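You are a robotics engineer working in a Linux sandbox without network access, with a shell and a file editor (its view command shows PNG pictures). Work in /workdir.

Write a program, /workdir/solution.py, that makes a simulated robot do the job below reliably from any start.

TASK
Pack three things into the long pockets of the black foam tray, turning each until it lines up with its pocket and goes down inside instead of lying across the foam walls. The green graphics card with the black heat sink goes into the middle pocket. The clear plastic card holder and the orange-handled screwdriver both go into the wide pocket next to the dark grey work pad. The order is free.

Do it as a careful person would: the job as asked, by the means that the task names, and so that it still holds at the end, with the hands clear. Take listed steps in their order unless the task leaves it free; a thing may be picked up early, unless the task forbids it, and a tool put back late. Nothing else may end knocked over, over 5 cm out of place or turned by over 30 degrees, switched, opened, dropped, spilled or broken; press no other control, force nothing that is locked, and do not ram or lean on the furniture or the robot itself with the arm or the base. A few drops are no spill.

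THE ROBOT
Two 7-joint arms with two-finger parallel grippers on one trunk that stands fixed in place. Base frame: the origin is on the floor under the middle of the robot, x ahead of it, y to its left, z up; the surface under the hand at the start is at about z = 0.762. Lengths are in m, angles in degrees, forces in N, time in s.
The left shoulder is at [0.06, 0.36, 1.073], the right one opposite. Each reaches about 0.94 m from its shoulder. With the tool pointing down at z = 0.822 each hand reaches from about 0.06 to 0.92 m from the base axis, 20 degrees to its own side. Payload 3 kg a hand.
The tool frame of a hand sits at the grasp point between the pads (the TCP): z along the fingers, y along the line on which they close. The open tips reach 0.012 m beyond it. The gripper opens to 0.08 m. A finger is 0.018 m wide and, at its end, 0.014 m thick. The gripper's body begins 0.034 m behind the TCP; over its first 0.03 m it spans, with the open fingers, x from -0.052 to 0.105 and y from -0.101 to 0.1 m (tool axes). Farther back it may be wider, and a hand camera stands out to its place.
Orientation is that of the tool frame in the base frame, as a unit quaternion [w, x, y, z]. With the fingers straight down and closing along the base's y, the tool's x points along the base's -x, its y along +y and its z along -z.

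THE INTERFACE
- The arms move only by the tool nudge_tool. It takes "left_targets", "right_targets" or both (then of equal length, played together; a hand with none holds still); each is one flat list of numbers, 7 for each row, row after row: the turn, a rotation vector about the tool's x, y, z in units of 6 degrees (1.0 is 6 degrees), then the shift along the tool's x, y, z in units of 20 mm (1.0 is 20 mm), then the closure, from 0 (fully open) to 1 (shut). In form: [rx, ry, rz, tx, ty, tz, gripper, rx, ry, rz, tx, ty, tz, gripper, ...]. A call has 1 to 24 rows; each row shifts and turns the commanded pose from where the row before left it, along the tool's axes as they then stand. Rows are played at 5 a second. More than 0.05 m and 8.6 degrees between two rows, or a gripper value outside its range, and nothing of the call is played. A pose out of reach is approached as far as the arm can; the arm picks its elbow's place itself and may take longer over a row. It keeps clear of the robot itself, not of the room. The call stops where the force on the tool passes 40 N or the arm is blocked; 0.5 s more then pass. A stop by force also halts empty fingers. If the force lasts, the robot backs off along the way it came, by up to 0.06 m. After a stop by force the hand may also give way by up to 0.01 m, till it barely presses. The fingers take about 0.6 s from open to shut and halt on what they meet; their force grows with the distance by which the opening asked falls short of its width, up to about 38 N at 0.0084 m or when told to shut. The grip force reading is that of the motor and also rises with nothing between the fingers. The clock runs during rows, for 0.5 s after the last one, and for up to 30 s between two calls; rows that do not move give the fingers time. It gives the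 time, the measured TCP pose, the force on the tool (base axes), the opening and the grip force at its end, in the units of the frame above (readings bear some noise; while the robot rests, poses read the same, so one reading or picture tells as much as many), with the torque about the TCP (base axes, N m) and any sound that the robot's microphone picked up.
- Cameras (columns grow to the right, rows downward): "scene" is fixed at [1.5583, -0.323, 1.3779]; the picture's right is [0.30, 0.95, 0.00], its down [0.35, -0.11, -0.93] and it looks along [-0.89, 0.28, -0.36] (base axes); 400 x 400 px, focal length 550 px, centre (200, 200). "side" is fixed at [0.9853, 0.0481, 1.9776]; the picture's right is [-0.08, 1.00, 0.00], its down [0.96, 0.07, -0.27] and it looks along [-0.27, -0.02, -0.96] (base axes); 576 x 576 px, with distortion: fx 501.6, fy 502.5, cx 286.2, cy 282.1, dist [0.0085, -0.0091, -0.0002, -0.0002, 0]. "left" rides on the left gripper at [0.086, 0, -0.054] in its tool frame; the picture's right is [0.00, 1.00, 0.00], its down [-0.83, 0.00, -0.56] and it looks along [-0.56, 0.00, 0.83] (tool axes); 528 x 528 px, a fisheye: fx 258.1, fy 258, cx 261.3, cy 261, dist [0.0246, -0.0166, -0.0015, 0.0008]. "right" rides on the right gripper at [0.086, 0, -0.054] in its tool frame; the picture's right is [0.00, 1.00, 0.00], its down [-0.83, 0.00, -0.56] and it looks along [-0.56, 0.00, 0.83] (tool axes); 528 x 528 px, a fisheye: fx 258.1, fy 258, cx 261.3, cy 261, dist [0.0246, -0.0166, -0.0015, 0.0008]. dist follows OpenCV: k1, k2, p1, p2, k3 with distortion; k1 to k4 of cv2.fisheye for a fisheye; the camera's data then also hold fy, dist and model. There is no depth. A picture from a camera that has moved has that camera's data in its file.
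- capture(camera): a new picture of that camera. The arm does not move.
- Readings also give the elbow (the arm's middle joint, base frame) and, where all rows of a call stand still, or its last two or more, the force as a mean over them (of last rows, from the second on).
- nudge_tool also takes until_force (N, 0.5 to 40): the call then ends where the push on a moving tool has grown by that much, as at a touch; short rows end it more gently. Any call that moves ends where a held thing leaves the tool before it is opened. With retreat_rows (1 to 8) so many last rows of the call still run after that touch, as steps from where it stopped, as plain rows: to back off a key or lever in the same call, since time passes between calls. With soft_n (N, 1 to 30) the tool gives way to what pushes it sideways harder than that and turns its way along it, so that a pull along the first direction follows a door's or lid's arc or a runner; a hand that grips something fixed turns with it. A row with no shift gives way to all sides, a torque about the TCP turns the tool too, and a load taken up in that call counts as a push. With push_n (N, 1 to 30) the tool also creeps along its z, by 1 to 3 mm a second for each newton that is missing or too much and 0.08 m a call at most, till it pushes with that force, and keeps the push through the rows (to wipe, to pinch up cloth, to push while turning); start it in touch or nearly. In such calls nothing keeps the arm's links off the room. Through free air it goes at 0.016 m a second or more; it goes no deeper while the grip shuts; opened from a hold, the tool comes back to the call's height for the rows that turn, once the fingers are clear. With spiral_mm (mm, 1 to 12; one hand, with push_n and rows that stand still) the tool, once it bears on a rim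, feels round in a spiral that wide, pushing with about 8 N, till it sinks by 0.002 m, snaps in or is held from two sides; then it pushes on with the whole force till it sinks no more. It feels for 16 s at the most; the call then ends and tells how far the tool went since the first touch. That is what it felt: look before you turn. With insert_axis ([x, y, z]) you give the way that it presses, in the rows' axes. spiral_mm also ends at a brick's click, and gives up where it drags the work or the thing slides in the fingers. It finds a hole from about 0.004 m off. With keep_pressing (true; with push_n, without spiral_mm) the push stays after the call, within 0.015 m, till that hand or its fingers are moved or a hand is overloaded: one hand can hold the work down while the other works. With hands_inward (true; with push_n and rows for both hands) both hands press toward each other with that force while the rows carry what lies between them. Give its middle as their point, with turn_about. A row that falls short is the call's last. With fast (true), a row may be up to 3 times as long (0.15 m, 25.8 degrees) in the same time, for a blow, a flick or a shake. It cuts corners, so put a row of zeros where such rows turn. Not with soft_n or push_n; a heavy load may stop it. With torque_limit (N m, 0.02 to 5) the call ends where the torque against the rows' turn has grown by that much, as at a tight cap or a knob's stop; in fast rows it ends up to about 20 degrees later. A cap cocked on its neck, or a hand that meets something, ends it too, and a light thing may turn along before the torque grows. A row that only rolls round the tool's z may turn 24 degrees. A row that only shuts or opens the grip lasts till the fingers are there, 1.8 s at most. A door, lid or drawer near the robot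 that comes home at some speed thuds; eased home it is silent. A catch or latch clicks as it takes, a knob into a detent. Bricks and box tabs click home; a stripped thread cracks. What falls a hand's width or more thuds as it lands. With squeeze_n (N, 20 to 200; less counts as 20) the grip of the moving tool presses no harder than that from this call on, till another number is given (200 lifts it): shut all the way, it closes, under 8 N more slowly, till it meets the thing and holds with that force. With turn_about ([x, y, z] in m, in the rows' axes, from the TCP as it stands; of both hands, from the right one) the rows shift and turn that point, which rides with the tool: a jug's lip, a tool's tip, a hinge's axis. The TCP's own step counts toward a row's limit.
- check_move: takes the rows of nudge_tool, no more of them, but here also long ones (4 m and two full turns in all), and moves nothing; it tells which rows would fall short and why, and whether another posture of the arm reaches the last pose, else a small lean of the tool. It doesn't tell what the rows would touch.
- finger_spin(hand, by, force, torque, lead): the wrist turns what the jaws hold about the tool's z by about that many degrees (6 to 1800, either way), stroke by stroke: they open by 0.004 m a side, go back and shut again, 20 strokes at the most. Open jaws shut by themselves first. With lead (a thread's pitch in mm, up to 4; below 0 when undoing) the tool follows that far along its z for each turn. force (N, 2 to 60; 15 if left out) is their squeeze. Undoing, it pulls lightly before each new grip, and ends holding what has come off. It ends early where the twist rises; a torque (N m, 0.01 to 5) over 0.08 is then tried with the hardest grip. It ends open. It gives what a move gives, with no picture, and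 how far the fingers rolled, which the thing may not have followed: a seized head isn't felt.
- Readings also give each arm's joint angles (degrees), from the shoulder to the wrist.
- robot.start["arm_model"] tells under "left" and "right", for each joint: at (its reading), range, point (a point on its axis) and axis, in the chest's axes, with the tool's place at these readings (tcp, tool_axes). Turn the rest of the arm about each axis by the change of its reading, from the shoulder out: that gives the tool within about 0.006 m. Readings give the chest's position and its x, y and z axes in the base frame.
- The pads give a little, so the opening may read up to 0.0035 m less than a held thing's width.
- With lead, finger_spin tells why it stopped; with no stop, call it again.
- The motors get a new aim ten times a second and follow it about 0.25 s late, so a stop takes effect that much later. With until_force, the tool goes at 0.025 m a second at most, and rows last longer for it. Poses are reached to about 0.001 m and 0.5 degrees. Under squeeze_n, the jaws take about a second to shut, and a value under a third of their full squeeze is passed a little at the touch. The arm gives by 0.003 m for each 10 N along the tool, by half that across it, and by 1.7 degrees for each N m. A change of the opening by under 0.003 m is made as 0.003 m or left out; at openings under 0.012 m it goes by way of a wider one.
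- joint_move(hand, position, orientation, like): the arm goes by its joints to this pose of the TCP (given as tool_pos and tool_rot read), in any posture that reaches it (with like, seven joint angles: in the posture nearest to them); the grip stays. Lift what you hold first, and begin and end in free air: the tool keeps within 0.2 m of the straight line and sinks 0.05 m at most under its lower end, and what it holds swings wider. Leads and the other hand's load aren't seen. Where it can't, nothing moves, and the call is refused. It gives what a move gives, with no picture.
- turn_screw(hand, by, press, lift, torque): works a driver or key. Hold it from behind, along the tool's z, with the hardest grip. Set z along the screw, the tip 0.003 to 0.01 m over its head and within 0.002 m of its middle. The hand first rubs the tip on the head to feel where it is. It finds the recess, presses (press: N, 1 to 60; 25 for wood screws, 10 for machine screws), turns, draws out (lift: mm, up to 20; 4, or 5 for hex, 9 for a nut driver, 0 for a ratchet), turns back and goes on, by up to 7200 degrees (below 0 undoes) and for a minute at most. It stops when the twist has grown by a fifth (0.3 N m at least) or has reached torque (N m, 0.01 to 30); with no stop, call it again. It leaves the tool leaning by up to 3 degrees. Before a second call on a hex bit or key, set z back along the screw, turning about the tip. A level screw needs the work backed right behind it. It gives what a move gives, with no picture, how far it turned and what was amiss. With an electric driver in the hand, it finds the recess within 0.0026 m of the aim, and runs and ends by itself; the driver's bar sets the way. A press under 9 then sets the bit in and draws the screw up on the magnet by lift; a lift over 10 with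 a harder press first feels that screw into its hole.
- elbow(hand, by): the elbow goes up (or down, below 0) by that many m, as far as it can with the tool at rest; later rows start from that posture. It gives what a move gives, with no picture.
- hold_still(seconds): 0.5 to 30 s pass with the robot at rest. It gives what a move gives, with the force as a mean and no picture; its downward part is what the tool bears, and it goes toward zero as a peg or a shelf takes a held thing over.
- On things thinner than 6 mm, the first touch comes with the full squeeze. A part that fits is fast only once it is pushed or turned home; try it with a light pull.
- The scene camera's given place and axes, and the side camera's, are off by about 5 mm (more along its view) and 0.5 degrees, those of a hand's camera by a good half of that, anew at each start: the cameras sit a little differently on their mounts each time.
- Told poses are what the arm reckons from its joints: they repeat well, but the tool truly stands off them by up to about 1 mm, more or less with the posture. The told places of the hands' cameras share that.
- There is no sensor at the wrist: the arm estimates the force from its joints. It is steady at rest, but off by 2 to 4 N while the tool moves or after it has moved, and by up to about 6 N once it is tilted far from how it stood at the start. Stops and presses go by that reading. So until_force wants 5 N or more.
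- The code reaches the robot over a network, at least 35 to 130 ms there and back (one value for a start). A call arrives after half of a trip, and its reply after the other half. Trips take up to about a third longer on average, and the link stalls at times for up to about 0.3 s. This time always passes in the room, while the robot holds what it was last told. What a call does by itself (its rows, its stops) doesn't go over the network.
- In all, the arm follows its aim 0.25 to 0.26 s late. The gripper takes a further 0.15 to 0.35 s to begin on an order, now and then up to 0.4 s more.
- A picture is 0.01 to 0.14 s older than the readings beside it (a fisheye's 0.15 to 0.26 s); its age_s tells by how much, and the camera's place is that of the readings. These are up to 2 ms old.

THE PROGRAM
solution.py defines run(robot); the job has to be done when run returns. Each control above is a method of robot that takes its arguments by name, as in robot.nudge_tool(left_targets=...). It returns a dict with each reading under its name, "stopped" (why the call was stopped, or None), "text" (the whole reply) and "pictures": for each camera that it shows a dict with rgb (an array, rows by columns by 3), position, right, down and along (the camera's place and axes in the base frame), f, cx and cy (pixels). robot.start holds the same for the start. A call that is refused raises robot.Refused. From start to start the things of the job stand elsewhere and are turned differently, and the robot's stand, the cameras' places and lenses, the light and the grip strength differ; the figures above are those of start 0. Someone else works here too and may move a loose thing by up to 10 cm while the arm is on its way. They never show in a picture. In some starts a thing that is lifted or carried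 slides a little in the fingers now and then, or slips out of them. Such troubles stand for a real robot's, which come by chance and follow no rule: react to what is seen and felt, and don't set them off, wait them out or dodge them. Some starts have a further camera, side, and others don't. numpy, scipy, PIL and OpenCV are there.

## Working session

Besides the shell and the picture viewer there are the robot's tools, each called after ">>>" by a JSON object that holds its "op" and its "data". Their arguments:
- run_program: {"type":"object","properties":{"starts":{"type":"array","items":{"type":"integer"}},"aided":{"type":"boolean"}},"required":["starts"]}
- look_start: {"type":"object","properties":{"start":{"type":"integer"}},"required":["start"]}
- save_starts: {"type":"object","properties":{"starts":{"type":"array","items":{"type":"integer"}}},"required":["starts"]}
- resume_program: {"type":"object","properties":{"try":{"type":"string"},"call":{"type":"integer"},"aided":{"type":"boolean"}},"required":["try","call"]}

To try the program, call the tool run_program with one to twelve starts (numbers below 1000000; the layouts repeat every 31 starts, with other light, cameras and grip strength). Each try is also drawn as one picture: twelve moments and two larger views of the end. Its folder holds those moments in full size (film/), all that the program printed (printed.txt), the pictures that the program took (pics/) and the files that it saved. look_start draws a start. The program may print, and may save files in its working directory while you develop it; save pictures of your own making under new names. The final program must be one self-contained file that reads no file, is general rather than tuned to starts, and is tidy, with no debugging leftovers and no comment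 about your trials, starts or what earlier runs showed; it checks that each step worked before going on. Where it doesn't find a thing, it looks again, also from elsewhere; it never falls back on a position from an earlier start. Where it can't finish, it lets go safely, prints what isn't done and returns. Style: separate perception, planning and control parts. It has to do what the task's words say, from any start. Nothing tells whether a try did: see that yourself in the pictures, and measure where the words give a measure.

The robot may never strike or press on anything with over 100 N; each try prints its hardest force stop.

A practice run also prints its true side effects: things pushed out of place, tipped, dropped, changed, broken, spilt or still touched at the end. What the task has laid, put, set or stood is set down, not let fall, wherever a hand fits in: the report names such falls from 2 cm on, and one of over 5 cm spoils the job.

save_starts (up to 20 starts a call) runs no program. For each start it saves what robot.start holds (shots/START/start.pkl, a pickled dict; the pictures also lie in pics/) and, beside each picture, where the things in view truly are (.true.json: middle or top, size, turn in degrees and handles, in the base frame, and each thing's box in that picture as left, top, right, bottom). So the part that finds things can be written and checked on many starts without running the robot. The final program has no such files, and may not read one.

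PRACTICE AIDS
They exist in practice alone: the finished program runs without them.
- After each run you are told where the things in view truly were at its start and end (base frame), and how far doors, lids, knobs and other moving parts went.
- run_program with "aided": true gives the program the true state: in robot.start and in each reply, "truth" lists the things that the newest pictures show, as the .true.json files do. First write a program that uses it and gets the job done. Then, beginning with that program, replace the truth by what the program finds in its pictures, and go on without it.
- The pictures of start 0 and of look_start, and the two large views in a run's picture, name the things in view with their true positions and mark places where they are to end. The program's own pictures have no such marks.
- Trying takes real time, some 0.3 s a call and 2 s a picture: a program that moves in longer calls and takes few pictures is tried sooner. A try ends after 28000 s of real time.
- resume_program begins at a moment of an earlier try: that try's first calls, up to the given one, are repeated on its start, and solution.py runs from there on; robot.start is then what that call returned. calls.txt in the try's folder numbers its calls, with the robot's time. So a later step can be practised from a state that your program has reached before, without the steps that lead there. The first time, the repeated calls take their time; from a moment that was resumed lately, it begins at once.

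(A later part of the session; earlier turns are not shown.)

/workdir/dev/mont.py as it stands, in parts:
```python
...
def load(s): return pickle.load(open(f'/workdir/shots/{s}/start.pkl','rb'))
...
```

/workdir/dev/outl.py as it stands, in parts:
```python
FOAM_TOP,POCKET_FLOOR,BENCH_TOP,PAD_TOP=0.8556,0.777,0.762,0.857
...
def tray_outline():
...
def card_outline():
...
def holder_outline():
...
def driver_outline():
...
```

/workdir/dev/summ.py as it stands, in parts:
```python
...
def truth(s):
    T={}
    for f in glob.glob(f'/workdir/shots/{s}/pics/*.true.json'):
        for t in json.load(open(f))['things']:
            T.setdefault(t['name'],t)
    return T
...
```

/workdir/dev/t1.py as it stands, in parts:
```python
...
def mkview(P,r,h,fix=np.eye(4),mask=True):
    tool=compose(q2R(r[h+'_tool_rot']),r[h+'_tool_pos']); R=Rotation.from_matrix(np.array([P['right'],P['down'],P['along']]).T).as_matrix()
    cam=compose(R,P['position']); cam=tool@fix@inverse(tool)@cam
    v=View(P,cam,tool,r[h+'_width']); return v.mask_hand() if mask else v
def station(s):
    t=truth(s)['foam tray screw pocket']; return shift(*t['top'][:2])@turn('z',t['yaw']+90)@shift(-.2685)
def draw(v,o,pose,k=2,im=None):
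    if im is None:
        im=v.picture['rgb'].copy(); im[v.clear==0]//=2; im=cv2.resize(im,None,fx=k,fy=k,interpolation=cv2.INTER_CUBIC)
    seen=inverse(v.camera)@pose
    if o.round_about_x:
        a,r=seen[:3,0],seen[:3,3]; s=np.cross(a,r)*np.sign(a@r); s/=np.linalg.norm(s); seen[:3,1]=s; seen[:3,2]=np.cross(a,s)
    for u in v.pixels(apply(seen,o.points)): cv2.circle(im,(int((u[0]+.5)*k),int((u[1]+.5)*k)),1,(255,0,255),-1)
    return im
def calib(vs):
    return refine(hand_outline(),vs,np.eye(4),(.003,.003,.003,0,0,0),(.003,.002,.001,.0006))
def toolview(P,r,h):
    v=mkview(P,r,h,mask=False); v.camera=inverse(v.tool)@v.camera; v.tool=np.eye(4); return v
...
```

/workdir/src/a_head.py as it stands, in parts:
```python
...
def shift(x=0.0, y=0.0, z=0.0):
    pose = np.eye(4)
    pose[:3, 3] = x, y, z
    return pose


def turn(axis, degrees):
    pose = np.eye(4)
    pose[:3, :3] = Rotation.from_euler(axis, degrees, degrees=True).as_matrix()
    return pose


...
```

```bash
cd /workdir; cat dev/outl.py dev/t1.py dev/cam.py dev/summ.py dev/base.py
```

```text
FOAM_TOP,POCKET_FLOOR,BENCH_TOP,PAD_TOP=0.8556,0.777,0.762,0.857
def finger_solids(width):
    out=[]
    for s in (-1,1):
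        for part in (((0.011,0,0.0155),(-0.007,0,0.0155)),((-0.007,0.009,0.016),(-0.023,0.017,0.0265)),((-0.023,0.017,0.0265),(-0.036,0.008,0.0265))):
            out.append(np.array([(x,s*(width/2+y),z) for z,*ys in part for y in ys for x in (-0.01,0.01)]))
    return out
def hand_outline():
    o=Outline(0.002)
    for s in (-1,1):
        o.line("dark",(.009,s*.05,.0105),(.009,s*.05,-.0045),(0,s,0),.004)
        o.line("dark",(.007,s*.05,-.0052),(-.008,s*.0495,-.0052),(0,s,-1),.004)
        o.line("any",(.009,s*.0553,.0105),(.009,s*.0553,-.0045),(0,s,0),.002)
        o.line("any",(.009,s*.041,.0105),(.009,s*.055,.0105),(0,0,1))
        o.line("any",(.0105,s*.056,-.0065),(.0105,s*.0664,-.022),(0,s*.83,.56))
        o.line("any",(.0105,s*.0664,-.023),(.0105,s*.0664,-.032),(0,s,0))
        o.line("any",(-.0105,s*.0495,-.006),(-.0105,s*.057,-.019),(0,-s*.83,-.56))
    o.line("any",(.018,-.025,-.035),(.018,.025,-.035),(0,0,1))
    return o
def tray_outline():
    o=Outline(0.025)
    for ys in ((-.0485,.0485),(-.196,-.09)):
        o.box("any",(0,.537),ys,FOAM_TOP)
        for y,s in zip(ys,(-1,1)): o.line("green",(0,y,POCKET_FLOOR),(.29,y,POCKET_FLOOR),(0,s,0),.03)
    o.line("any",(-.03,-.27,FOAM_TOP),(-.03,.06,FOAM_TOP),(-1,0,0))
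    o.line("any",(-.03,.11,FOAM_TOP),(-.03,.4,FOAM_TOP),(-1,0,0))
    o.line("green",(0,.106,PAD_TOP),(.5,.106,PAD_TOP),(0,1,0),.008)
    o.line("any",(0,-.245,FOAM_TOP),(.1,-.245,FOAM_TOP),(0,1,0),.008)
    return o
def card_outline():
    o=Outline(0.005)
    o.box("dark",(-.014,.060),(-.026,.02),.013)
    o.box("warm",(-.030,.050),(-.042,-.034),.002)
    o.box("blue",(-.076,-.062),(-.0205,.0075),.013)
    o.line("any",(-.075,.027,.002),(.078,.027,.002),(0,1,0),.003)
    o.line("any",(.078,-.034,.002),(.078,.027,.002),(1,0,0),.003)
    o.line("any",(-.075,-.034,.002),(-.032,-.034,.002),(0,-1,0))
    o.line("pale",(-.0775,-.0425,.015),(-.0775,.0425,.015),(-1,0,0),0)
    return o
def holder_outline():
    o=Outline(0.005)
    o.box("pale",(-.0685,.0685),(-.012,.0355),.0095,depth=0.0007)
    o.line("pale",(.031,-.012,.0095),(.031,.0355,.0095),(1,0,0),0)
    for xs in ((-.0535,-.04),(.04,.0535)): o.box("pale",xs,(-.002,.0255),.002,hole=True)
    for x,s in ((-.0392,-1),(-.019,1)):
        o.line("pale",(x,-.038,.044),(x,.033,.031),(s,0,0),.01)
        o.line("pale",(x,-.038,.044),(x,.033,.005),(s,0,0),.01)
    o.line("pale",(-.0392,-.038,.044),(-.019,-.038,.044),(0,-1,0))
    return o
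def driver_outline():
    o=Outline(0.004,round_about_x=True)
    prof=((0.002,.0135),(.012,.0158),(.04,.016),(.06,.015),(.078,.0128))
    for s in (-1,1):
        for (x0,r0),(x1,r1) in zip(prof,prof[1:]): o.line("warm",(x0-.055,s*r0,0),(x1-.055,s*r1,0),(0,s,0),.006)
        o.line("warm",(.043,s*.0135,0),(.052,s*.0135,0),(0,s,0),.01)
        o.line("warm",(-.055,s*.011,-.006),(-.055,0,-.0125),(-1,0,-.5),.01)
        o.line("warm",(.053,s*.011,.007),(.053,0,.013),(1,0,.5),.004)
        o.line("warm",(.042,s*.01,-.007),(.042,0,-.0125),(-1,0,0),.004)
    o.line("any",(.06,.003,0),(.1,.003,0),(0,1,0),.003)
    o.line("any",(.1,-.003,0),(.14,-.003,0),(0,-1,0),.003)
    return o
import pickle,time,sys
for f in ('../src/a_head.py','../src/c_perc.py','outl.py'): exec(open(f).read())
from summ import truth
from base import q2R
def mkview(P,r,h,fix=np.eye(4),mask=True):
    tool=compose(q2R(r[h+'_tool_rot']),r[h+'_tool_pos']); R=Rotation.from_matrix(np.array([P['right'],P['down'],P['along']]).T).as_matrix()
    cam=compose(R,P['position']); cam=tool@fix@inverse(tool)@cam
    v=View(P,cam,tool,r[h+'_width']); return v.mask_hand() if mask else v
def station(s):
    t=truth(s)['foam tray screw pocket']; return shift(*t['top'][:2])@turn('z',t['yaw']+90)@shift(-.2685)
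def draw(v,o,pose,k=2,im=None):
    if im is None:
        im=v.picture['rgb'].copy(); im[v.clear==0]//=2; im=cv2.resize(im,None,fx=k,fy=k,interpolation=cv2.INTER_CUBIC)
    seen=inverse(v.camera)@pose
    if o.round_about_x:
        a,r=seen[:3,0],seen[:3,3]; s=np.cross(a,r)*np.sign(a@r); s/=np.linalg.norm(s); seen[:3,1]=s; seen[:3,2]=np.cross(a,s)
    for u in v.pixels(apply(seen,o.points)): cv2.circle(im,(int((u[0]+.5)*k),int((u[1]+.5)*k)),1,(255,0,255),-1)
    return im
def calib(vs):
    return refine(hand_outline(),vs,np.eye(4),(.003,.003,.003,0,0,0),(.003,.002,.001,.0006))
def toolview(P,r,h):
    v=mkview(P,r,h,mask=False); v.camera=inverse(v.tool)@v.camera; v.tool=np.eye(4); return v
if __name__=='__main__':
    out=[];ims=[]
    for s in range(40):
        st=pickle.load(open(f'/workdir/shots/{s}/start.pkl','rb'))
        for h in ('left','right'):
            v=toolview(st['pictures'][h],st,h); p,sc=calib([v]); out.append(np.r_[p[:3,3]*1000,sc,(v.camera[:3,3]-[.086,0,-.054])*1000])
            if s<2: ims.append(draw(v,hand_outline(),p,2)[600:920,100:960])
    out=np.array(out); np.set_printoptions(precision=2,suppress=True,linewidth=150)
    print(out.mean(0),out.std(0),out[:,3].min()); print(np.corrcoef(out.T)[:3])
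    cv2.imwrite('m.png',np.vstack([np.hstack(ims[:2]),np.hstack(ims[2:])])[:,:,::-1])
    for tag,P,r in pickle.load(open('/workdir/runs/003_start0/log.pkl','rb')):
        h='left' if tag in('table',) or tag[:4] in('card','hold') else 'right'
        v=toolview(P,r,h); p,sc=calib([v]); print(tag,p[:3,3]*1000,round(sc,2),(v.camera[:3,3]-p[:3,3])*1000)
import numpy as np, cv2, pickle
def axes(p): return np.array([p['right'],p['down'],p['along']],float)
def project(p,P):
    P=np.asarray(P,float); c=(P-p['position'])@axes(p).T
    x,y,z=c[...,0],c[...,1],c[...,2]
    if p.get('model')=='fisheye':
        r=np.hypot(x,y)+1e-12; th=np.arctan2(r,z); k=p['dist']; t2=th*th
        d=th*(1+t2*(k[0]+t2*(k[1]+t2*(k[2]+t2*k[3]))))
        a,b=d*x/r,d*y/r
    else:
        a,b=x/z,y/z
        if 'dist' in p:
            k1,k2,p1,p2,k3=p['dist']; r2=a*a+b*b; s=1+r2*(k1+r2*(k2+r2*k3))
            a,b=a*s+2*p1*a*b+p2*(r2+2*a*a),b*s+p1*(r2+2*b*b)+2*p2*a*b
    return np.stack([p['f']*a+p['cx'],p.get('fy',p['f'])*b+p['cy']],-1)
def ray(p,uv):
    uv=np.asarray(uv,float); a=(uv[...,0]-p['cx'])/p['f']; b=(uv[...,1]-p['cy'])/p.get('fy',p['f'])
    if p.get('model')=='fisheye':
        d=np.hypot(a,b)+1e-12; th=d.copy(); k=p['dist']
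        for _ in range(8):
            t2=th*th; th=d/(1+t2*(k[0]+t2*(k[1]+t2*(k[2]+t2*k[3]))))
        v=np.stack([np.sin(th)*a/d,np.sin(th)*b/d,np.cos(th)],-1)
    else:
        v=np.stack([a,b,np.ones_like(a)],-1); v/=np.linalg.norm(v,axis=-1,keepdims=True)
    return v@axes(p)
def onz(p,uv,z):
    d=ray(p,uv); return p['position']+d*((z-p['position'][2])/d[...,2:3])
def tri(obs):
    A=np.zeros((3,3));b=np.zeros(3)
    for p,uv in obs:
        d=ray(p,np.array(uv,float)); M=np.eye(3)-np.outer(d,d); A+=M; b+=M@p['position']
    X=np.linalg.solve(A,b)
    return X,[float(np.round(np.linalg.norm(project(p,X)-uv),1)) for p,uv in obs]
def ortho(p,z,x0,x1,y0,y1,res,o=(0,0),yaw=0):
    X,Y=np.meshgrid(np.arange(x0,x1,res),np.arange(y0,y1,res),indexing='ij')
    c,s=np.cos(np.radians(yaw)),np.sin(np.radians(yaw))
    uv=project(p,np.stack([o[0]+c*X-s*Y,o[1]+s*X+c*Y,np.full_like(X,z)],-1)).astype(np.float32)
    return cv2.remap(p['rgb'],uv[...,0],uv[...,1],cv2.INTER_CUBIC)
def grid(im,x0,y0,res,step=0.01,lab=2):
    im=np.ascontiguousarray(im).copy(); h,w=im.shape[:2]
    for k in range(int(np.ceil(x0/step)),int((x0+h*res)/step)+1):
        r=int(round((k*step-x0)/res)); cv2.line(im,(0,r),(10,r),(255,255,0),1)
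        if k%lab==0: cv2.putText(im,f'{k*step:.2f}',(11,r+4),0,0.4,(255,255,0),1)
    for k in range(int(np.ceil(y0/step)),int((y0+w*res)/step)+1):
        c=int(round((k*step-y0)/res)); cv2.line(im,(c,0),(c,10),(255,255,0),1)
        if k%lab==0: cv2.putText(im,f'{k*step:.2f}',(c-14,22),0,0.4,(255,255,0),1)
    for k in range(int(np.ceil(x0/step)),int((x0+h*res)/step)+1):
      for l in range(int(np.ceil(y0/step)),int((y0+w*res)/step)+1):
        r=int(round((k*step-x0)/res));c=int(round((l*step-y0)/res))
        if 0<=r<h and 0<=c<w: im[r,c]=(255,255,0)
    return im
def save(f,im): cv2.imwrite('/workdir/dev/'+f,im[:,:,::-1])
def log(run): return {t:p for t,p,_ in pickle.load(open(f'/workdir/runs/{run}/log.pkl','rb'))}
import pickle, json, glob, os, numpy as np
def truth(s):
    T={}
    for f in glob.glob(f'/workdir/shots/{s}/pics/*.true.json'):
        for t in json.load(open(f))['things']:
            T.setdefault(t['name'],t)
    return T
if __name__=='__main__':
  for s in sorted(int(x) for x in os.listdir('/workdir/shots')):
    d=pickle.load(open(f'/workdir/shots/{s}/start.pkl','rb'))
    T=truth(s)
    def f(n):
        t=T.get(n)
        if not t: return '--'
        return f"{t.get('centre',t.get('top'))} y{t['yaw']} t{t.get('tilt','')}"
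    print(s,list(d['pictures']),d['left_tool_pos'],d['right_tool_pos'],d['chest position'])
    print('    card',f('graphics card'),'hold',f('clear card holder'),'sd',f('cross screwdriver'))
    print('    mid',f('foam tray cable pocket'),'wide',f('foam tray screw pocket'),'panel',f('side panel'), [ (n) for n in T if n not in ('graphics card','clear card holder','cross screwdriver','foam tray cable pocket','foam tray screw pocket','side panel','card slot cover','power supply fan rotor','processor fan rotor')])
import numpy as np, pickle, time
from scipy.spatial.transform import Rotation as Rot
def q2R(q): return Rot.from_quat([q[1],q[2],q[3],q[0]]).as_matrix()
def down(yaw=0.0, pitch=0.0, roll=0.0):
    return Rot.from_euler('z',yaw,degrees=True).as_matrix()@np.diag([-1.,1,-1])@Rot.from_euler('y',pitch,degrees=True).as_matrix()@Rot.from_euler('x',roll,degrees=True).as_matrix()
class R:
    def __init__(s,robot):
        s.r=robot; s.last=robot.start; s.g={'left':0.,'right':0.}; s.log=[]
    def pose(s,h): return np.array(s.last[h+'_tool_pos']),q2R(s.last[h+'_tool_rot'])
    def move(s,h,p1,R1=None,step=0.04,astep=8,g=None,hold=0,**kw):
        p0,R0=s.pose(h); p1=np.array(p1,float)
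        if R1 is None: R1=R0
        if g is not None: s.g[h]=g
        rv=Rot.from_matrix(R0.T@R1).as_rotvec()
        n=max(1,int(np.ceil(max(np.linalg.norm(p1-p0)/step,np.degrees(np.linalg.norm(rv))/astep))))
        rows=[];Rk=R0
        for k in range(n):
            rows.append(list(np.degrees(rv/n)/6)+list(Rk.T@(p1-p0)/n/0.02)+[s.g[h]])
            Rk=Rk@Rot.from_rotvec(rv/n).as_matrix()
        rows+=[[0]*6+[s.g[h]]]*hold
        for i in range(0,len(rows),24):
            s.last=s.r.nudge_tool(**{h+'_targets':[float(x) for r in rows[i:i+24] for x in r]},**kw)
            if s.last['stopped']: break
        p,Rm=s.pose(h)
        print(h,'t',s.last['time_s'],'to',np.round(p1,4),'err mm',np.round((p-p1)*1000,1),'deg',round(np.degrees(Rot.from_matrix(Rm.T@R1).magnitude()),2),'stop',s.last['stopped'],'F',s.last[h+'_contact_force'],'w',s.last[h+'_width'],'q',s.last[h+'_joint angles'],list(s.last.get('pictures',{})))
        return s.last
    def cap(s,c,tag):
        r=s.r.capture(camera=c)
        s.log.append((tag,r['pictures'][c],{k:v for k,v in s.last.items() if k not in('pictures',)}))
        return r
    def save(s): pickle.dump(s.log,open('log.pkl','wb'))
```

```bash
cd /workdir; cat dev/kin.py dev/feas.py dev/feas2.py; cat solution.py | tail -80
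```

```text
import numpy as np
from scipy.spatial.transform import Rotation as Rot
class Arm:
    def __init__(s,start,side):
        m=start['arm_model'][side]; C=np.array(start['chest axes']).T; o=np.array(start['chest position'])
        s.at=np.radians(m['at']); s.lim=np.radians(m['range'])
        s.pt=np.array(m['point'])@C.T+o; s.ax=np.array(m['axis'])@C.T; s.ax/=np.linalg.norm(s.ax,axis=1,keepdims=True)
        s.tcp=C@m['tcp']+o; s.R0=Rot.from_matrix(C@np.array(m['tool_axes']).T).as_matrix()
        s.K=np.array([np.cross(np.eye(3),a) for a in s.ax])
        P,A=s.pt,s.ax; inw=1 if side=='right' else -1
        fore=A[4]*np.sign(A[4]@(P[4]-P[3])); z=s.R0[:,2]
        B=[]
        for t in (0.5,1): B.append((2,P[1]+t*(P[2]-P[1]),0.065))
        for t in (-0.055,0.055): B.append((3,P[3]+t*A[3],0.06))
        for t in (0.34,0.28,0.22): B.append((4,P[4]-t*fore,0.06))
        B.append((4,P[4]-0.17*fore+inw*0.04*A[5],0.05))
        for t in (0.12,0.07): B.append((4,P[4]-t*fore+inw*0.085*A[5],0.04))
        B.append((4,P[4]+inw*0.075*A[5],0.058))
        H=s.tcp-0.207*z
        B+= [(5,P[4],0.055),(5,H-0.03*z,0.052),(5,H+0.01*z,0.05),(5,(P[4]+H)/2,0.05),(6,H+0.055*z,0.047)]
        s.bl=np.array([b[0] for b in B]); s.bp=np.array([b[1] for b in B]); s.br=np.array([b[2] for b in B])
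    def frames(s,q):
        q=np.atleast_2d(q); d=q-s.at; n=len(q)
        R=np.broadcast_to(np.eye(3),(n,3,3)); t=np.zeros((n,3)); Rs=[];ts=[]
        for j in range(7):
            Rj=np.eye(3)+np.sin(d[:,j])[:,None,None]*s.K[j]+(1-np.cos(d[:,j]))[:,None,None]*(s.K[j]@s.K[j])
            t=t+np.einsum('nij,nj->ni',R,s.pt[j]-Rj@s.pt[j]); R=R@Rj; Rs.append(R); ts.append(t)
        return np.stack(Rs,1),np.stack(ts,1)
    def fk(s,q):
        R,t=s.frames(q); p=R[:,6]@s.tcp+t[:,6]
        a=np.einsum('njik,jk->nji',R,s.ax); o=np.einsum('njik,jk->nji',R,s.pt)+t
        J=np.concatenate([np.cross(a,p[:,None]-o),a],2).transpose(0,2,1)
        return p,R[:,6]@s.R0,J
    def balls(s,q):
        R,t=s.frames(q); return np.einsum('nbij,bj->nbi',R[:,s.bl],s.bp)+t[:,s.bl]
    def ik(s,q,p,R,it=40):
        q=np.array(np.broadcast_to(q,(len(p),7)))
        for _ in range(it):
            pp,RR,J=s.fk(q); e=np.c_[p-pp,Rot.from_matrix(R@RR.transpose(0,2,1)).as_rotvec()]
            dq=np.einsum('nij,ni->nj',J,np.linalg.solve(J@J.transpose(0,2,1)+2e-4*np.eye(6),e[...,None])[...,0])
            dq*=np.minimum(1,0.25/(np.abs(dq).max(1,keepdims=True)+1e-9))
            q=np.clip(q+dq,s.lim[:,0],s.lim[:,1]); q[:,3]=np.maximum(q[:,3],np.radians(28))
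        pp,RR,J=s.fk(q); e=np.c_[p-pp,Rot.from_matrix(R@RR.transpose(0,2,1)).as_rotvec()]
        return q,np.linalg.norm(e[:,:3],axis=1)+0.1*np.linalg.norm(e[:,3:],axis=1)
from kin import *; from cam import *; from base import q2R, down
from summ import truth
import pickle, itertools
def rz(a): return Rot.from_euler('z',a,degrees=True).as_matrix()
def rx(a): return Rot.from_euler('x',a,degrees=True).as_matrix()
def ry(a): return Rot.from_euler('y',a,degrees=True).as_matrix()
def station(s):
    t=truth(s)['foam tray screw pocket']; yaw=t['yaw']+90
    return np.r_[np.array(t['top'][:2])-0.2685*rz(yaw)[:2,0],0],rz(yaw)
def boxpts(lo,hi,d):
    g=[np.linspace(a,b,max(2,int(np.ceil((b-a)/d))+1)) for a,b in zip(lo,hi)]
    P=np.stack(np.meshgrid(*g,indexing='ij'),-1).reshape(-1,3)
    return P[(np.isclose(P,lo)|np.isclose(P,hi)).sum(1)>=1]
def hand(w):
    H=[boxpts([-.02,-.102,-.115],[.02,.102,-.034],.01),boxpts([-.052,-.018,-.082],[-.02,.018,-.045],.012),boxpts([.07,-.016,-.085],[.105,.016,-.05],.012)]
    for s in (1,-1):
        for z,o in ((.011,.014),(-.005,.015),(-.022,.026),(-.034,.026)):
            H.append(np.array([[x,s*(w/2+y),z] for x in(-.009,.009) for y in (0,o)]))
    return np.vstack(H)
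BOX=dict(pad=([-.03,.09,.7],[.58,.7,.859],0),w1=([-.03,.0485,.7],[.56,.09,.856],0),w2=([-.03,-.09,.7],[.56,-.0485,.856],0),w3=([-.03,-.31,.7],[.56,-.196,.856],0),near=([-.03,-.31,.7],[0,.09,.856],0),
 pc=([.085,.167,.7],[.5,.55,1.04],3),panel=([.015,-.3,.7],[.375,-.262,1.092],0))
def sd(P,r=0):
    out={}
    for k,(lo,hi,a) in BOX.items():
        Q=P@rz(a); d=np.maximum(np.array(lo)-Q,Q-np.array(hi))
        out[k]=(np.linalg.norm(np.maximum(d,0),axis=-1)+np.minimum(d.max(-1),0)-r).min(-1)
    return out
if __name__=='__main__':
  for s in (5,1,2):
    st=pickle.load(open(f'/workdir/shots/{s}/start.pkl','rb')); o,S=station(s); A=Arm(st,'right')
    a=rz(-2.6)[:,0]; rear=np.array([0.1735,0.127,0.871])-0.121*a+[0,0,0.003]
    C=list(itertools.product((0.012,0.016,0.02),range(0,51,5),range(0,41,4),(0,-10,10),(0,180)))
    P=[];R=[]
    for d,pit,rol,yw,fl in C:
        Rm=rz(-2.6)@rx(rol)@down(0,-pit)@rz(yw)@rz(fl); R.append(Rm); P.append(rear+d*a-0.003*Rm[:,2])
    P=np.array(P);R=np.array(R)
    q0=np.radians([[10,40,0,70,0,60,15+(45 if c[4]==0 else -135)] for c in C])
    q,e=A.ik(q0,P@S.T+o,S@R,80)
    H=sd(np.einsum('nij,kj->nki',R,hand(0.042))+P[:,None]); B=sd((A.balls(q)-o)@S,A.br)
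    hc=np.min(list(H.values()),0); bc=np.min(list(B.values()),0)
    ok=np.where((e<0.0005)&(hc>-0.002)&(bc>0))[0]; print('start',s,len(ok))
    for i in sorted(ok,key=lambda i:-min(hc[i],0.003)*1000+C[i][2]*0.02-C[i][0]*100)[:10]:
        print(C[i],np.degrees(q[i]).round(),{k:round(v[i]*1000,1) for k,v in H.items() if v[i]<0.01},round(bc[i],3))
from feas import *
def hand(w):
    H=[boxpts([-.016,-.098,-.04],[.016,.098,-.034],.01),boxpts([-.02,-.102,-.115],[.02,.102,-.04],.01),boxpts([-.052,-.018,-.082],[-.02,.018,-.045],.012),boxpts([.07,-.016,-.085],[.105,.016,-.05],.012)]
    for s in (1,-1):
        for z,o in ((.011,.014),(-.005,.015),(-.022,.026),(-.034,.026)):
            H.append(np.array([[x,s*(w/2+y),z] for x in(-.009,.009) for y in (0,o)]))
    return np.vstack(H)
BOX['pad']=([-.03,.106,.7],[.58,.7,.858],0)
for s in (5,1,2,18):
    st=pickle.load(open(f'/workdir/shots/{s}/start.pkl','rb')); o,S=station(s); A=Arm(st,'right')
    a=rz(-2.6)[:,0]; rear=np.array([0.1735,0.127,0.871])-0.121*a+[0,0,0.003]
    C=list(itertools.product((0.015,0.02),range(20,56,5),range(0,21,4),(0,5,10,15,20),(180,)))
    P=[];R=[]
    for d,pit,rol,yw,fl in C:
        Rm=rz(-2.6+yw)@rx(rol)@down(0,-pit)@rz(fl); R.append(Rm); P.append(rear+d*a-0.004*Rm[:,2])
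    P=np.array(P);R=np.array(R)
    q0=np.radians([[10,40,0,70,0,60,-120] for c in C])
    q,e=A.ik(q0,P@S.T+o,S@R,80)
    H=sd(np.einsum('nij,kj->nki',R,hand(0.044))+P[:,None]); B=sd((A.balls(q)-o)@S,A.br)
    hc=np.min(list(H.values()),0); bc=np.min(list(B.values()),0)
    ok=np.where((e<0.0005)&(hc>0.0)&(bc>0))[0]; print('start',s,len(ok))
    for yw in (0,5,10,15,20):
      for i in sorted([i for i in ok if C[i][3]==yw],key=lambda i:-min(hc[i],0.003)*1000+C[i][2]*0.02-C[i][0]*100)[:2]:
        print(C[i],np.degrees(q[i]).round(),{k:float(round(v[i]*1000,1)) for k,v in H.items() if v[i]<0.01},round(bc[i],3))
import numpy as np, pickle, time
from scipy.spatial.transform import Rotation as Rot
def q2R(q): return Rot.from_quat([q[1],q[2],q[3],q[0]]).as_matrix()
def down(yaw=0.0, pitch=0.0, roll=0.0):
    return Rot.from_euler('z',yaw,degrees=True).as_matrix()@np.diag([-1.,1,-1])@Rot.from_euler('y',pitch,degrees=True).as_matrix()@Rot.from_euler('x',roll,degrees=True).as_matrix()
class R:
    def __init__(s,robot):
        s.r=robot; s.last=robot.start; s.g={'left':0.,'right':0.}; s.log=[]
    def pose(s,h): return np.array(s.last[h+'_tool_pos']),q2R(s.last[h+'_tool_rot'])
    def move(s,h,p1,R1=None,step=0.04,astep=8,g=None,hold=0,**kw):
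        p0,R0=s.pose(h); p1=np.array(p1,float)
        if R1 is None: R1=R0
        if g is not None: s.g[h]=g
        rv=Rot.from_matrix(R0.T@R1).as_rotvec()
        n=max(1,int(np.ceil(max(np.linalg.norm(p1-p0)/step,np.degrees(np.linalg.norm(rv))/astep))))
        rows=[];Rk=R0
        for k in range(n):
            rows.append(list(np.degrees(rv/n)/6)+list(Rk.T@(p1-p0)/n/0.02)+[s.g[h]])
            Rk=Rk@Rot.from_rotvec(rv/n).as_matrix()
        rows+=[[0]*6+[s.g[h]]]*hold
        for i in range(0,len(rows),24):
            s.last=s.r.nudge_tool(**{h+'_targets':[float(x) for r in rows[i:i+24] for x in r]},**kw)
            if s.last['stopped']: break
        p,Rm=s.pose(h)
        print(h,'t',s.last['time_s'],'to',np.round(p1,4),'err mm',np.round((p-p1)*1000,1),'deg',round(np.degrees(Rot.from_matrix(Rm.T@R1).magnitude()),2),'stop',s.last['stopped'],'F',s.last[h+'_contact_force'],'w',s.last[h+'_width'],'q',s.last[h+'_joint angles'],list(s.last.get('pictures',{})))
        return s.last
    def cap(s,c,tag):
        r=s.r.capture(camera=c)
        s.log.append((tag,r['pictures'][c],{k:v for k,v in s.last.items() if k not in('pictures',)}))
        return r
    def save(s): pickle.dump(s.log,open('log.pkl','wb'))
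def run(robot):
    r=R(robot)
    def T(n,c='side'):
        x=robot.capture(camera=c)
        t=[t for t in x['truth'] if t['name']==n] if isinstance(x['truth'],list) else [t for t in x['truth']['things'] if t['name']==n]
        print(t); return t[0] if t else None
    def grip(h,g,**kw):
        r.g[h]=g; r.last=robot.nudge_tool(**{h+'_targets':[0,0,0,0,0,0,g]},**kw); print('grip',g,r.last[h+'_width'],r.last[h+'_grip_force'],r.last['stopped'],r.last['time_s'],[l for l in r.last['text'].split('\n') if 'sound' in l or 'hear' in l])
    h='right'
    r.move('left',[0.35,0.5,1.15],down())
    # card
    r.move(h,[0.46,0.1,0.9],down()); t=T('graphics card'); c=np.array(t['centre'])
    a=t['yaw']+90; d=np.array([np.cos(np.radians(a)),np.sin(np.radians(a)),0]); n=np.array([-d[1],d[0],0])
    p=c+0.02*d-0.003*n
    r.move(h,[p[0],p[1],0.82],down(a),g=0.25); r.cap(h,'card_pre')
    r.move(h,[p[0],p[1],0.770],step=0.02,until_force=6); r.cap(h,'card_touch')
    r.move(h,r.pose(h)[0]+[0,0,0.002]); grip(h,1); r.cap(h,'card_grip')
    r.move(h,[p[0],p[1],0.90]); r.cap(h,'card_up'); T('graphics card')
    r.move(h,[0.74,-0.147,0.90],down()); r.cap(h,'card_over')
    r.move(h,[0.74,-0.147,0.81],step=0.02,until_force=6); r.cap(h,'card_in'); T('graphics card')
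    r.move(h,r.pose(h)[0]+[0,0,0.002]); grip(h,1-0.052/0.08); r.cap(h,'card_rel')
    r.move(h,[0.74,-0.147,0.92]); T('graphics card')
    # screwdriver
    grip(h,1-0.042/0.08)
    r.move(h,[0.64,0.129,0.95],down(-3,-30)); r.cap(h,'sd_pre'); t=T('cross screwdriver')
    r.move(h,[0.68,0.130,0.905],down(-3,-30)); r.cap(h,'sd_pre2')
    r.move(h,[0.70,0.129,0.873],step=0.02,until_force=6); grip(h,1); r.cap(h,'sd_grip')
    r.move(h,[0.69,0.125,0.91]); r.cap(h,'sd_up'); T('cross screwdriver')
    r.move(h,[0.68,-0.004,0.93],down(0,-30))
    r.move(h,[0.68,-0.004,0.90],down(0,-19)); T('cross screwdriver')
    r.move(h,[0.68,-0.004,0.81],step=0.02,until_force=6); r.cap(h,'sd_in'); T('cross screwdriver')
    r.move(h,r.pose(h)[0]+[0,0,0.002]); grip(h,1-0.038/0.08); r.cap(h,'sd_rel')
    r.move(h,[0.68,-0.004,0.92]); T('cross screwdriver')
    r.move(h,[0.78,-0.004,0.92],down()); r.cap(h,'sd_after')
    r.move(h,[0.55,-0.2,1.15],down())
    # holder
    h='left'
    r.move(h,[0.47,0.27,0.9],down(-29)); t=T('clear card holder'); c=np.array(t['centre'])
    a=t['yaw']; ex=np.array([np.cos(np.radians(a+90)),np.sin(np.radians(a+90)),0]); ey=np.array([-ex[1],ex[0],0])
    p=c-0.029*ex-0.012*ey
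    r.move(h,[p[0],p[1],0.84],down(a),g=0.4); r.cap(h,'h_pre')
    r.move(h,[p[0],p[1],0.798],step=0.02,until_force=6); grip(h,1); r.cap(h,'h_grip')
    r.move(h,[p[0],p[1],0.93]); r.cap(h,'h_up'); T('clear card holder')
    r.move(h,[0.74,0.008,0.93],down(-90)); r.cap(h,'h_over'); T('clear card holder')
    r.move(h,[0.74,0.008,0.93],down(-90)); 
    r.move(h,[0.47,0.27,0.93],down(-29)); r.move(h,[0.47,0.27,0.78],step=0.02,until_force=6); r.cap(h,'h_down'); grip(h,0.4)
    r.move(h,[0.47,0.27,1.0])
    r.save()
```

View /workdir/start0/pics/000_side.png

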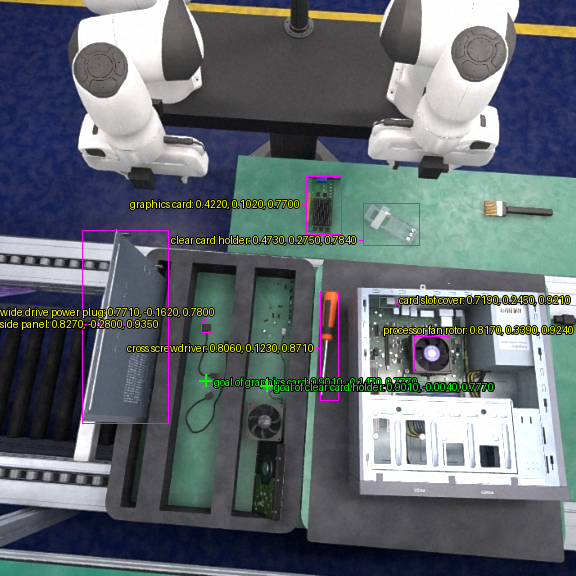

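```bash
cd /workdir/dev; cat > m0.py <<'E'
import pickle,cv2,numpy as np
ims=[]
for s in (1,5):
    st=pickle.load(open(f'/workdir/shots/{s}/start.pkl','rb'))
    row=[cv2.resize(st['pictures'][c]['rgb'],(528,528)) for c in ('left','right','scene')]
    ims.append(np.hstack(row))
cv2.imwrite('m.png',np.vstack(ims)[:,:,::-1])
E
python m0.py; python summ.py | head -60 | cut -c1-260
```

```text
0 ['scene', 'right', 'left', 'side'] [0.5188, 0.2542, 1.1723] [0.5675, -0.2195, 1.1586] [0.0, -0.0001, 1.073]
    card [0.422, 0.102, 0.77] y-90.0 t89 hold [0.473, 0.275, 0.784] y-29.0 t0 sd [0.806, 0.123, 0.871] y-3.0 t2
    mid [0.901, -0.147, 0.777] y-90.0 t wide [0.901, -0.004, 0.777] y-90.0 t panel [0.827, -0.28, 0.935] y90.0 t95 ['wide drive power plug']
1 ['scene', 'right', 'left', 'side'] [0.6492, 0.1575, 1.0983] [0.5764, -0.2427, 1.083] [0.0001, -0.0, 1.073]
    card [0.654, 0.128, 0.77] y-135.0 t89 hold [0.748, 0.312, 0.784] y86.0 t0 sd [0.94, -0.128, 0.871] y-47.0 t2
    mid [0.816, -0.388, 0.777] y-135.0 t wide [0.918, -0.286, 0.777] y-135.0 t panel [0.67, -0.429, 0.935] y45.0 t95 ['wide drive power plug', 'data plug', 'drive power cable', 'narrow supply plug', 'data cable']
2 ['scene', 'right', 'left', 'side'] [0.5463, 0.1506, 1.1596] [0.5787, -0.2519, 1.1083] [0.0001, -0.0001, 1.073]
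    card [0.618, 0.163, 0.77] y-135.0 t89 hold [0.73, 0.344, 0.784] y-93.0 t0 sd [0.904, -0.093, 0.871] y-47.0 t2
    mid [0.781, -0.352, 0.777] y-135.0 t wide [0.883, -0.251, 0.777] y-135.0 t panel [0.634, -0.393, 0.935] y45.0 t95 ['wide drive power plug', 'data plug', 'drive power cable', 'narrow supply plug', 'fan plug', 'data cable', 'fan lead']
3 ['scene', 'right', 'left', 'side'] [0.5895, 0.1777, 1.1648] [0.5321, -0.3098, 1.1644] [-0.0001, 0.0, 1.0729]
    card [0.618, 0.163, 0.77] y-135.0 t89 hold [0.658, 0.335, 0.784] y138.0 t0 sd [0.904, -0.093, 0.871] y-47.0 t2
    mid [0.781, -0.352, 0.777] y-135.0 t wide [0.882, -0.251, 0.777] y-135.0 t panel [0.634, -0.393, 0.935] y45.0 t95 ['wide drive power plug', 'drive power cable', 'data plug']
4 ['scene', 'right', 'left', 'side'] [0.6239, 0.1101, 1.1329] [0.5264, -0.3172, 1.1177] [0.0001, 0.0, 1.0729]
    card [0.618, 0.092, 0.77] y-135.0 t89 hold [0.79, 0.246, 0.784] y-161.0 t0 sd [0.904, -0.164, 0.871] y-47.0 t2
    mid [0.781, -0.423, 0.777] y-135.0 t wide [0.882, -0.322, 0.777] y-135.0 t panel [0.634, -0.464, 0.935] y45.0 t95 ['wide drive power plug', 'drive power cable', 'data plug', 'narrow supply plug']
5 ['scene', 'right', 'left', 'side'] [0.6599, 0.2045, 1.0844] [0.4985, -0.2495, 1.1197] [-0.0, -0.0001, 1.073]
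    card [0.689, 0.092, 0.77] y-135.0 t89 hold [0.838, 0.205, 0.784] y-26.0 t0 sd [0.975, -0.164, 0.871] y-47.0 t2
    mid [0.852, -0.423, 0.777] y-135.0 t wide [0.953, -0.322, 0.777] y-135.0 t panel [0.705, -0.464, 0.935] y45.0 t95 ['wide drive power plug']
6 ['scene', 'right', 'left', 'side'] [0.5004, 0.129, 1.1346] [0.5413, -0.3118, 1.1093] [-0.0, -0.0, 1.0731]
    card [0.654, 0.128, 0.77] y-135.0 t89 hold [0.783, 0.268, 0.784] y148.0 t0 sd [0.94, -0.128, 0.871] y-47.0 t2
    mid [0.816, -0.388, 0.777] y-135.0 t wide [0.918, -0.286, 0.777] y-135.0 t panel [0.67, -0.429, 0.935] y45.0 t95 ['wide drive power plug', 'drive power cable', 'data plug', 'narrow supply plug']
7 ['scene', 'right', 'left', 'side'] [0.6804, 0.1383, 1.1166] [0.4493, -0.3447, 1.0761] [-0.0, 0.0001, 1.073]
    card [0.583, 0.057, 0.77] y-135.0 t89 hold [0.703, 0.222, 0.784] y-45.0 t0 sd [0.869, -0.199, 0.871] y-47.0 t2
    mid [0.746, -0.459, 0.777] y-135.0 t wide [0.847, -0.357, 0.777] y-135.0 t panel [0.599, -0.499, 0.935] y45.0 t95 ['wide drive power plug', 'drive power cable', 'data plug', 'narrow supply plug']
8 ['scene', 'right', 'left', 'side'] [0.6532, 0.2322, 1.0803] [0.4238, -0.2973, 1.1499] [-0.0, -0.0002, 1.0731]
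    card [0.618, 0.092, 0.77] y-135.0 t89 hold [0.696, 0.228, 0.784] y-13.0 t0 sd [0.904, -0.164, 0.871] y-47.0 t2
    mid [0.781, -0.423, 0.777] y-135.0 t wide [0.883, -0.322, 0.777] y-135.0 t panel [0.634, -0.464, 0.935] y45.0 t95 []
9 ['scene', 'right', 'left', 'side'] [0.6612, 0.1672, 1.149] [0.5133, -0.2953, 1.0818] [0.0, -0.0001, 1.073]
    card [0.654, 0.128, 0.77] y-135.0 t89 hold [0.791, 0.181, 0.784] y-52.0 t0 sd [0.94, -0.128, 0.871] y-47.0 t2
    mid [0.816, -0.388, 0.777] y-135.0 t wide [0.918, -0.286, 0.777] y-135.0 t panel [0.67, -0.429, 0.935] y45.0 t95 ['wide drive power plug', 'drive power cable', 'data plug', 'fan screw', 'narrow supply plug', 'case screw']
10 ['scene', 'right', 'left', 'side'] [0.513, 0.1708, 1.1295] [0.4506, -0.2643, 1.0868] [0.0, -0.0, 1.073]
    card [0.583, 0.128, 0.77] y-135.0 t89 hold [0.706, 0.309, 0.784] y139.0 t0 sd [0.869, -0.128, 0.871] y-47.0 t2
    mid [0.746, -0.388, 0.777] y-135.0 t wide [0.847, -0.286, 0.777] y-135.0 t panel [0.599, -0.429, 0.935] y45.0 t95 ['wide drive power plug', 'data plug', 'drive power cable', 'narrow supply plug']
11 ['scene', 'right', 'left', 'side'] [0.496, 0.1838, 1.1414] [0.5959, -0.3268, 1.1282] [0.0, 0.0002, 1.073]
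    card [0.618, 0.092, 0.77] y-135.0 t89 hold [0.727, 0.283, 0.784] y132.0 t0 sd [0.904, -0.164, 0.871] y-47.0 t2
    mid [0.781, -0.423, 0.777] y-135.0 t wide [0.883, -0.322, 0.777] y-135.0 t panel [0.634, -0.464, 0.935] y45.0 t95 ['wide drive power plug', 'data plug', 'drive power cable', 'narrow supply plug', 'data cable']
12 ['scene', 'right', 'left', 'side'] [0.5382, 0.2359, 1.1778] [0.5171, -0.2079, 1.1061] [-0.0, -0.0001, 1.073]
    card [0.618, 0.163, 0.77] y-135.0 t89 hold [0.814, 0.226, 0.784] y153.0 t0 sd [0.904, -0.093, 0.871] y-47.0 t2
    mid [0.781, -0.352, 0.777] y-135.0 t wide [0.883, -0.251, 0.777] y-135.0 t panel [0.634, -0.393, 0.935] y45.0 t95 ['wide drive power plug', 'data plug', 'drive power cable', 'narrow supply plug', 'fan plug']
13 ['scene', 'right', 'left', 'side'] [0.6057, 0.1597, 1.1641] [0.4146, -0.252, 1.0814] [0.0001, -0.0002, 1.0732]
    card [0.618, 0.092, 0.77] y-135.0 t89 hold [0.772, 0.212, 0.784] y77.0 t0 sd [0.904, -0.164, 0.871] y-47.0 t2
    mid [0.781, -0.423, 0.777] y-135.0 t wide [0.882, -0.322, 0.777] y-135.0 t panel [0.634, -0.464, 0.935] y45.0 t95 ['wide drive power plug']
14 ['scene', 'right', 'left', 'side'] [0.5787, 0.1333, 1.0994] [0.5877, -0.3601, 1.1705] [0.0, 0.0001, 1.0731]
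    card [0.583, 0.057, 0.77] y-135.0 t89 hold [0.705, 0.16, 0.784] y-75.0 t0 sd [0.869, -0.199, 0.871] y-47.0 t2
    mid [0.746, -0.458, 0.777] y-135.0 t wide [0.847, -0.357, 0.777] y-135.0 t panel [0.599, -0.499, 0.935] y45.0 t95 ['wide drive power plug', 'data plug', 'drive power cable', 'narrow supply plug']
15 ['scene', 'right', 'left', 'side'] [0.6351, 0.2044, 1.1216] [0.5246, -0.2351, 1.1579] [0.0001, -0.0001, 1.073]
    card [0.654, 0.128, 0.77] y-135.0 t89 hold [0.84, 0.235, 0.784] y-128.0 t0 sd [0.94, -0.128, 0.871] y-47.0 t2
    mid [0.816, -0.388, 0.777] y-135.0 t wide [0.918, -0.286, 0.777] y-135.0 t panel [0.67, -0.429, 0.935] y45.0 t95 ['wide drive power plug']
16 ['scene', 'right', 'left', 'side'] [0.6115, 0.2307, 1.1352] [0.6082, -0.3352, 1.1422] [0.0, -0.0, 1.0731]
    card [0.654, 0.128, 0.77] y-135.0 t89 hold [0.855, 0.271, 0.784] y17.0 t0 sd [0.94, -0.128, 0.871] y-47.0 t2
    mid [0.816, -0.388, 0.777] y-135.0 t wide [0.918, -0.286, 0.777] y-135.0 t panel [0.67, -0.429, 0.935] y45.0 t95 ['wide drive power plug', 'drive power cable', 'data plug', 'narrow supply plug', 'data cable']
17 ['scene', 'right', 'left', 'side'] [0.5045, 0.1011, 1.1195] [0.5691, -0.3429, 1.1119] [-0.0001, -0.0001, 1.0728]
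    card [0.583, 0.057, 0.77] y-135.0 t89 hold [0.779, 0.163, 0.784] y105.0 t0 sd [0.869, -0.199, 0.871] y-47.0 t2
    mid [0.746, -0.458, 0.777] y-135.0 t wide [0.847, -0.357, 0.777] y-135.0 t panel [0.599, -0.499, 0.935] y45.0 t95 ['wide drive power plug', 'data plug', 'drive power cable', 'narrow supply plug', 'data cable', 'fan lead']
18 ['scene', 'right', 'left', 'side'] [0.4061, 0.0602, 1.1027] [0.5275, -0.414, 1.1738] [-0.0, -0.0, 1.073]
    card [0.654, 0.057, 0.77] y-135.0 t89 hold [0.802, 0.079, 0.784] y-136.0 t0 sd [0.94, -0.199, 0.871] y-47.0 t2
    mid [0.816, -0.459, 0.777] y-135.0 t wide [0.918, -0.357, 0.777] y-135.0 t panel [0.67, -0.499, 0.935] y45.0 t95 ['wide drive power plug']
19 ['scene', 'right', 'left', 'side'] [0.6126, 0.114, 1.0889] [0.4888, -0.2463, 1.1267] [0.0001, 0.0, 1.073]
    card [0.618, 0.092, 0.77] y-135.0 t89 hold [0.816, 0.159, 0.784] y-104.0 t0 sd [0.904, -0.164, 0.871] y-47.0 t2
    mid [0.781, -0.423, 0.777] y-135.0 t wide [0.883, -0.322, 0.777] y-135.0 t panel [0.634, -0.464, 0.935] y45.0 t95 ['wide drive power plug', 'data plug', 'drive power cable']
```

View /workdir/dev/m.png

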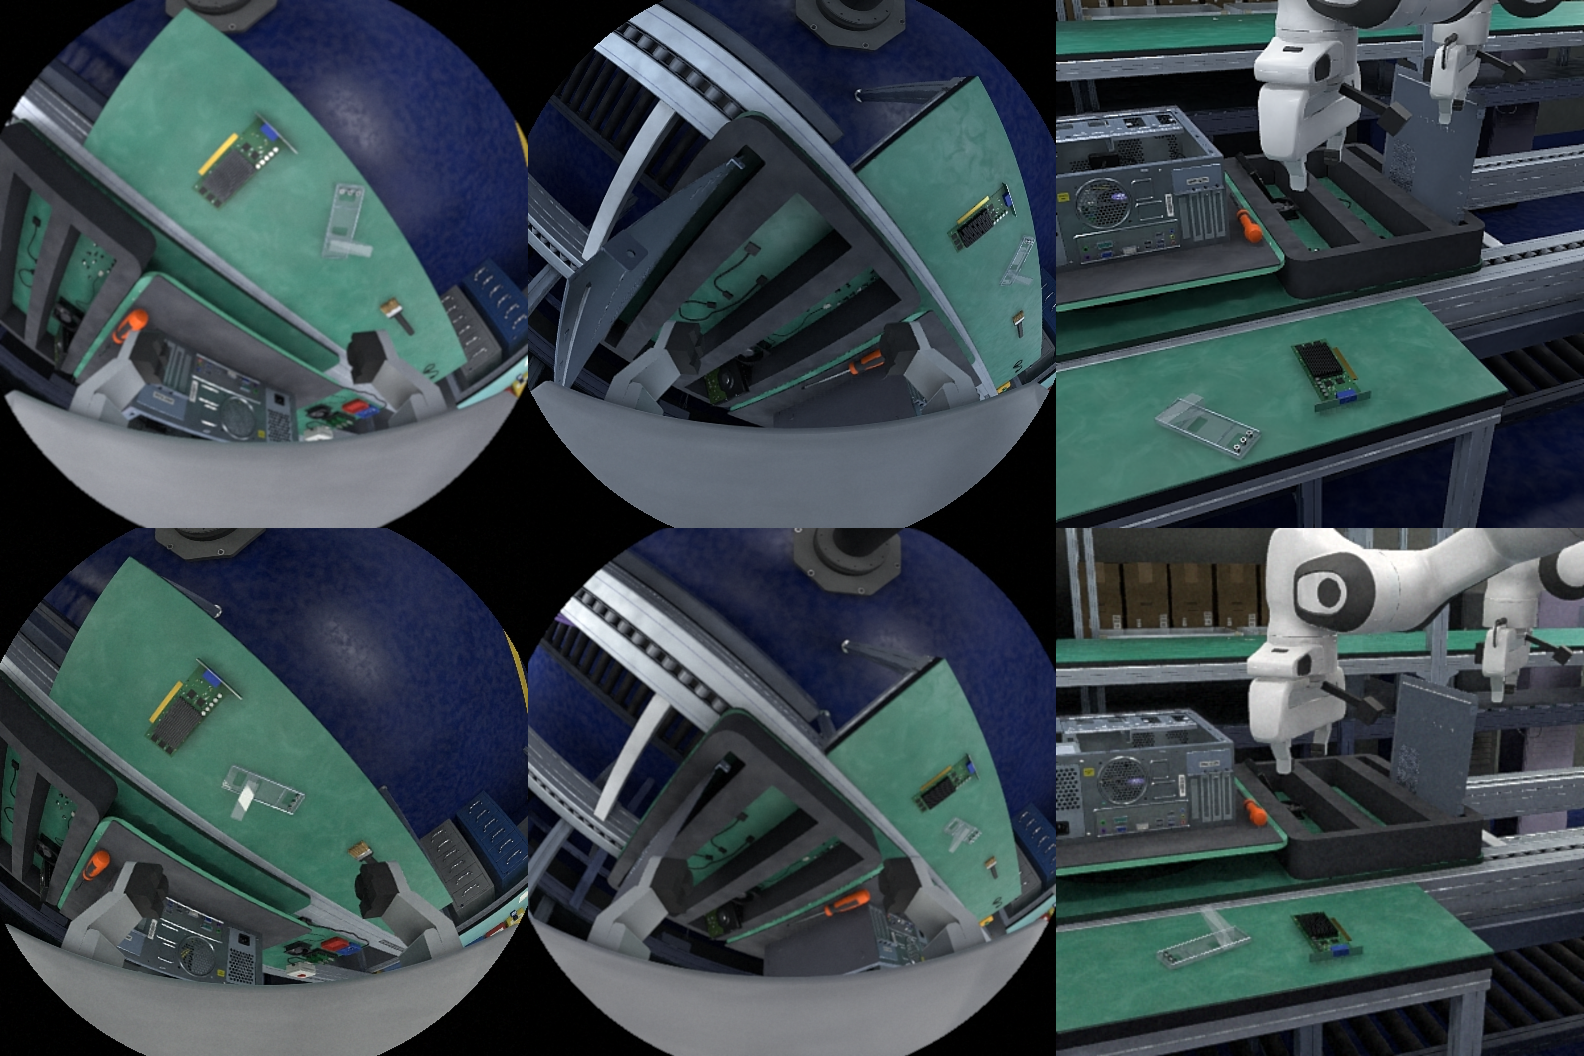

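```bash
cd /workdir/dev; cat > t2.py <<'E'
from t1 import *
BIAS=np.array([-.0016,-.0004,.0009])
def views(s):
    st=pickle.load(open(f'/workdir/shots/{s}/start.pkl','rb')); vs=[]
    for h in ('left','right'):
        p,sc=calib([toolview(st['pictures'][h],st,h)])
        vs.append(mkview(st['pictures'][h],st,h,shift(*(BIAS-p[:3,3]))))
    return st,vs
def tposes(s):
    T=truth(s); out={}
    t=T['graphics card']; out['card']=shift(*t['centre'][:2],BENCH_TOP)@turn('z',t['yaw']+90)
    t=T['clear card holder']; out['holder']=shift(*t['centre'][:2],BENCH_TOP)@turn('z',t['yaw']+90)
    t=T['cross screwdriver']; out['driver']=shift(*t['centre'])@turn('z',t['yaw'])@turn('y',2)@shift(-.066)
    out['tray']=station(s)
    return out
OUT=dict(card=card_outline(),holder=holder_outline(),driver=driver_outline(),tray=tray_outline())
if __name__=='__main__':
    ims=[]
    for s in (0,5):
        st,vs=views(s); row=[]
        for v in vs:
            im=None
            for n,p in tposes(s).items(): im=draw(v,OUT[n],p,2,im)
            row.append(im[:880])
        ims.append(np.hstack(row))
    cv2.imwrite('m.png',np.vstack(ims)[:,:,::-1])
E
python t2.py
```

```text
(no output)
```

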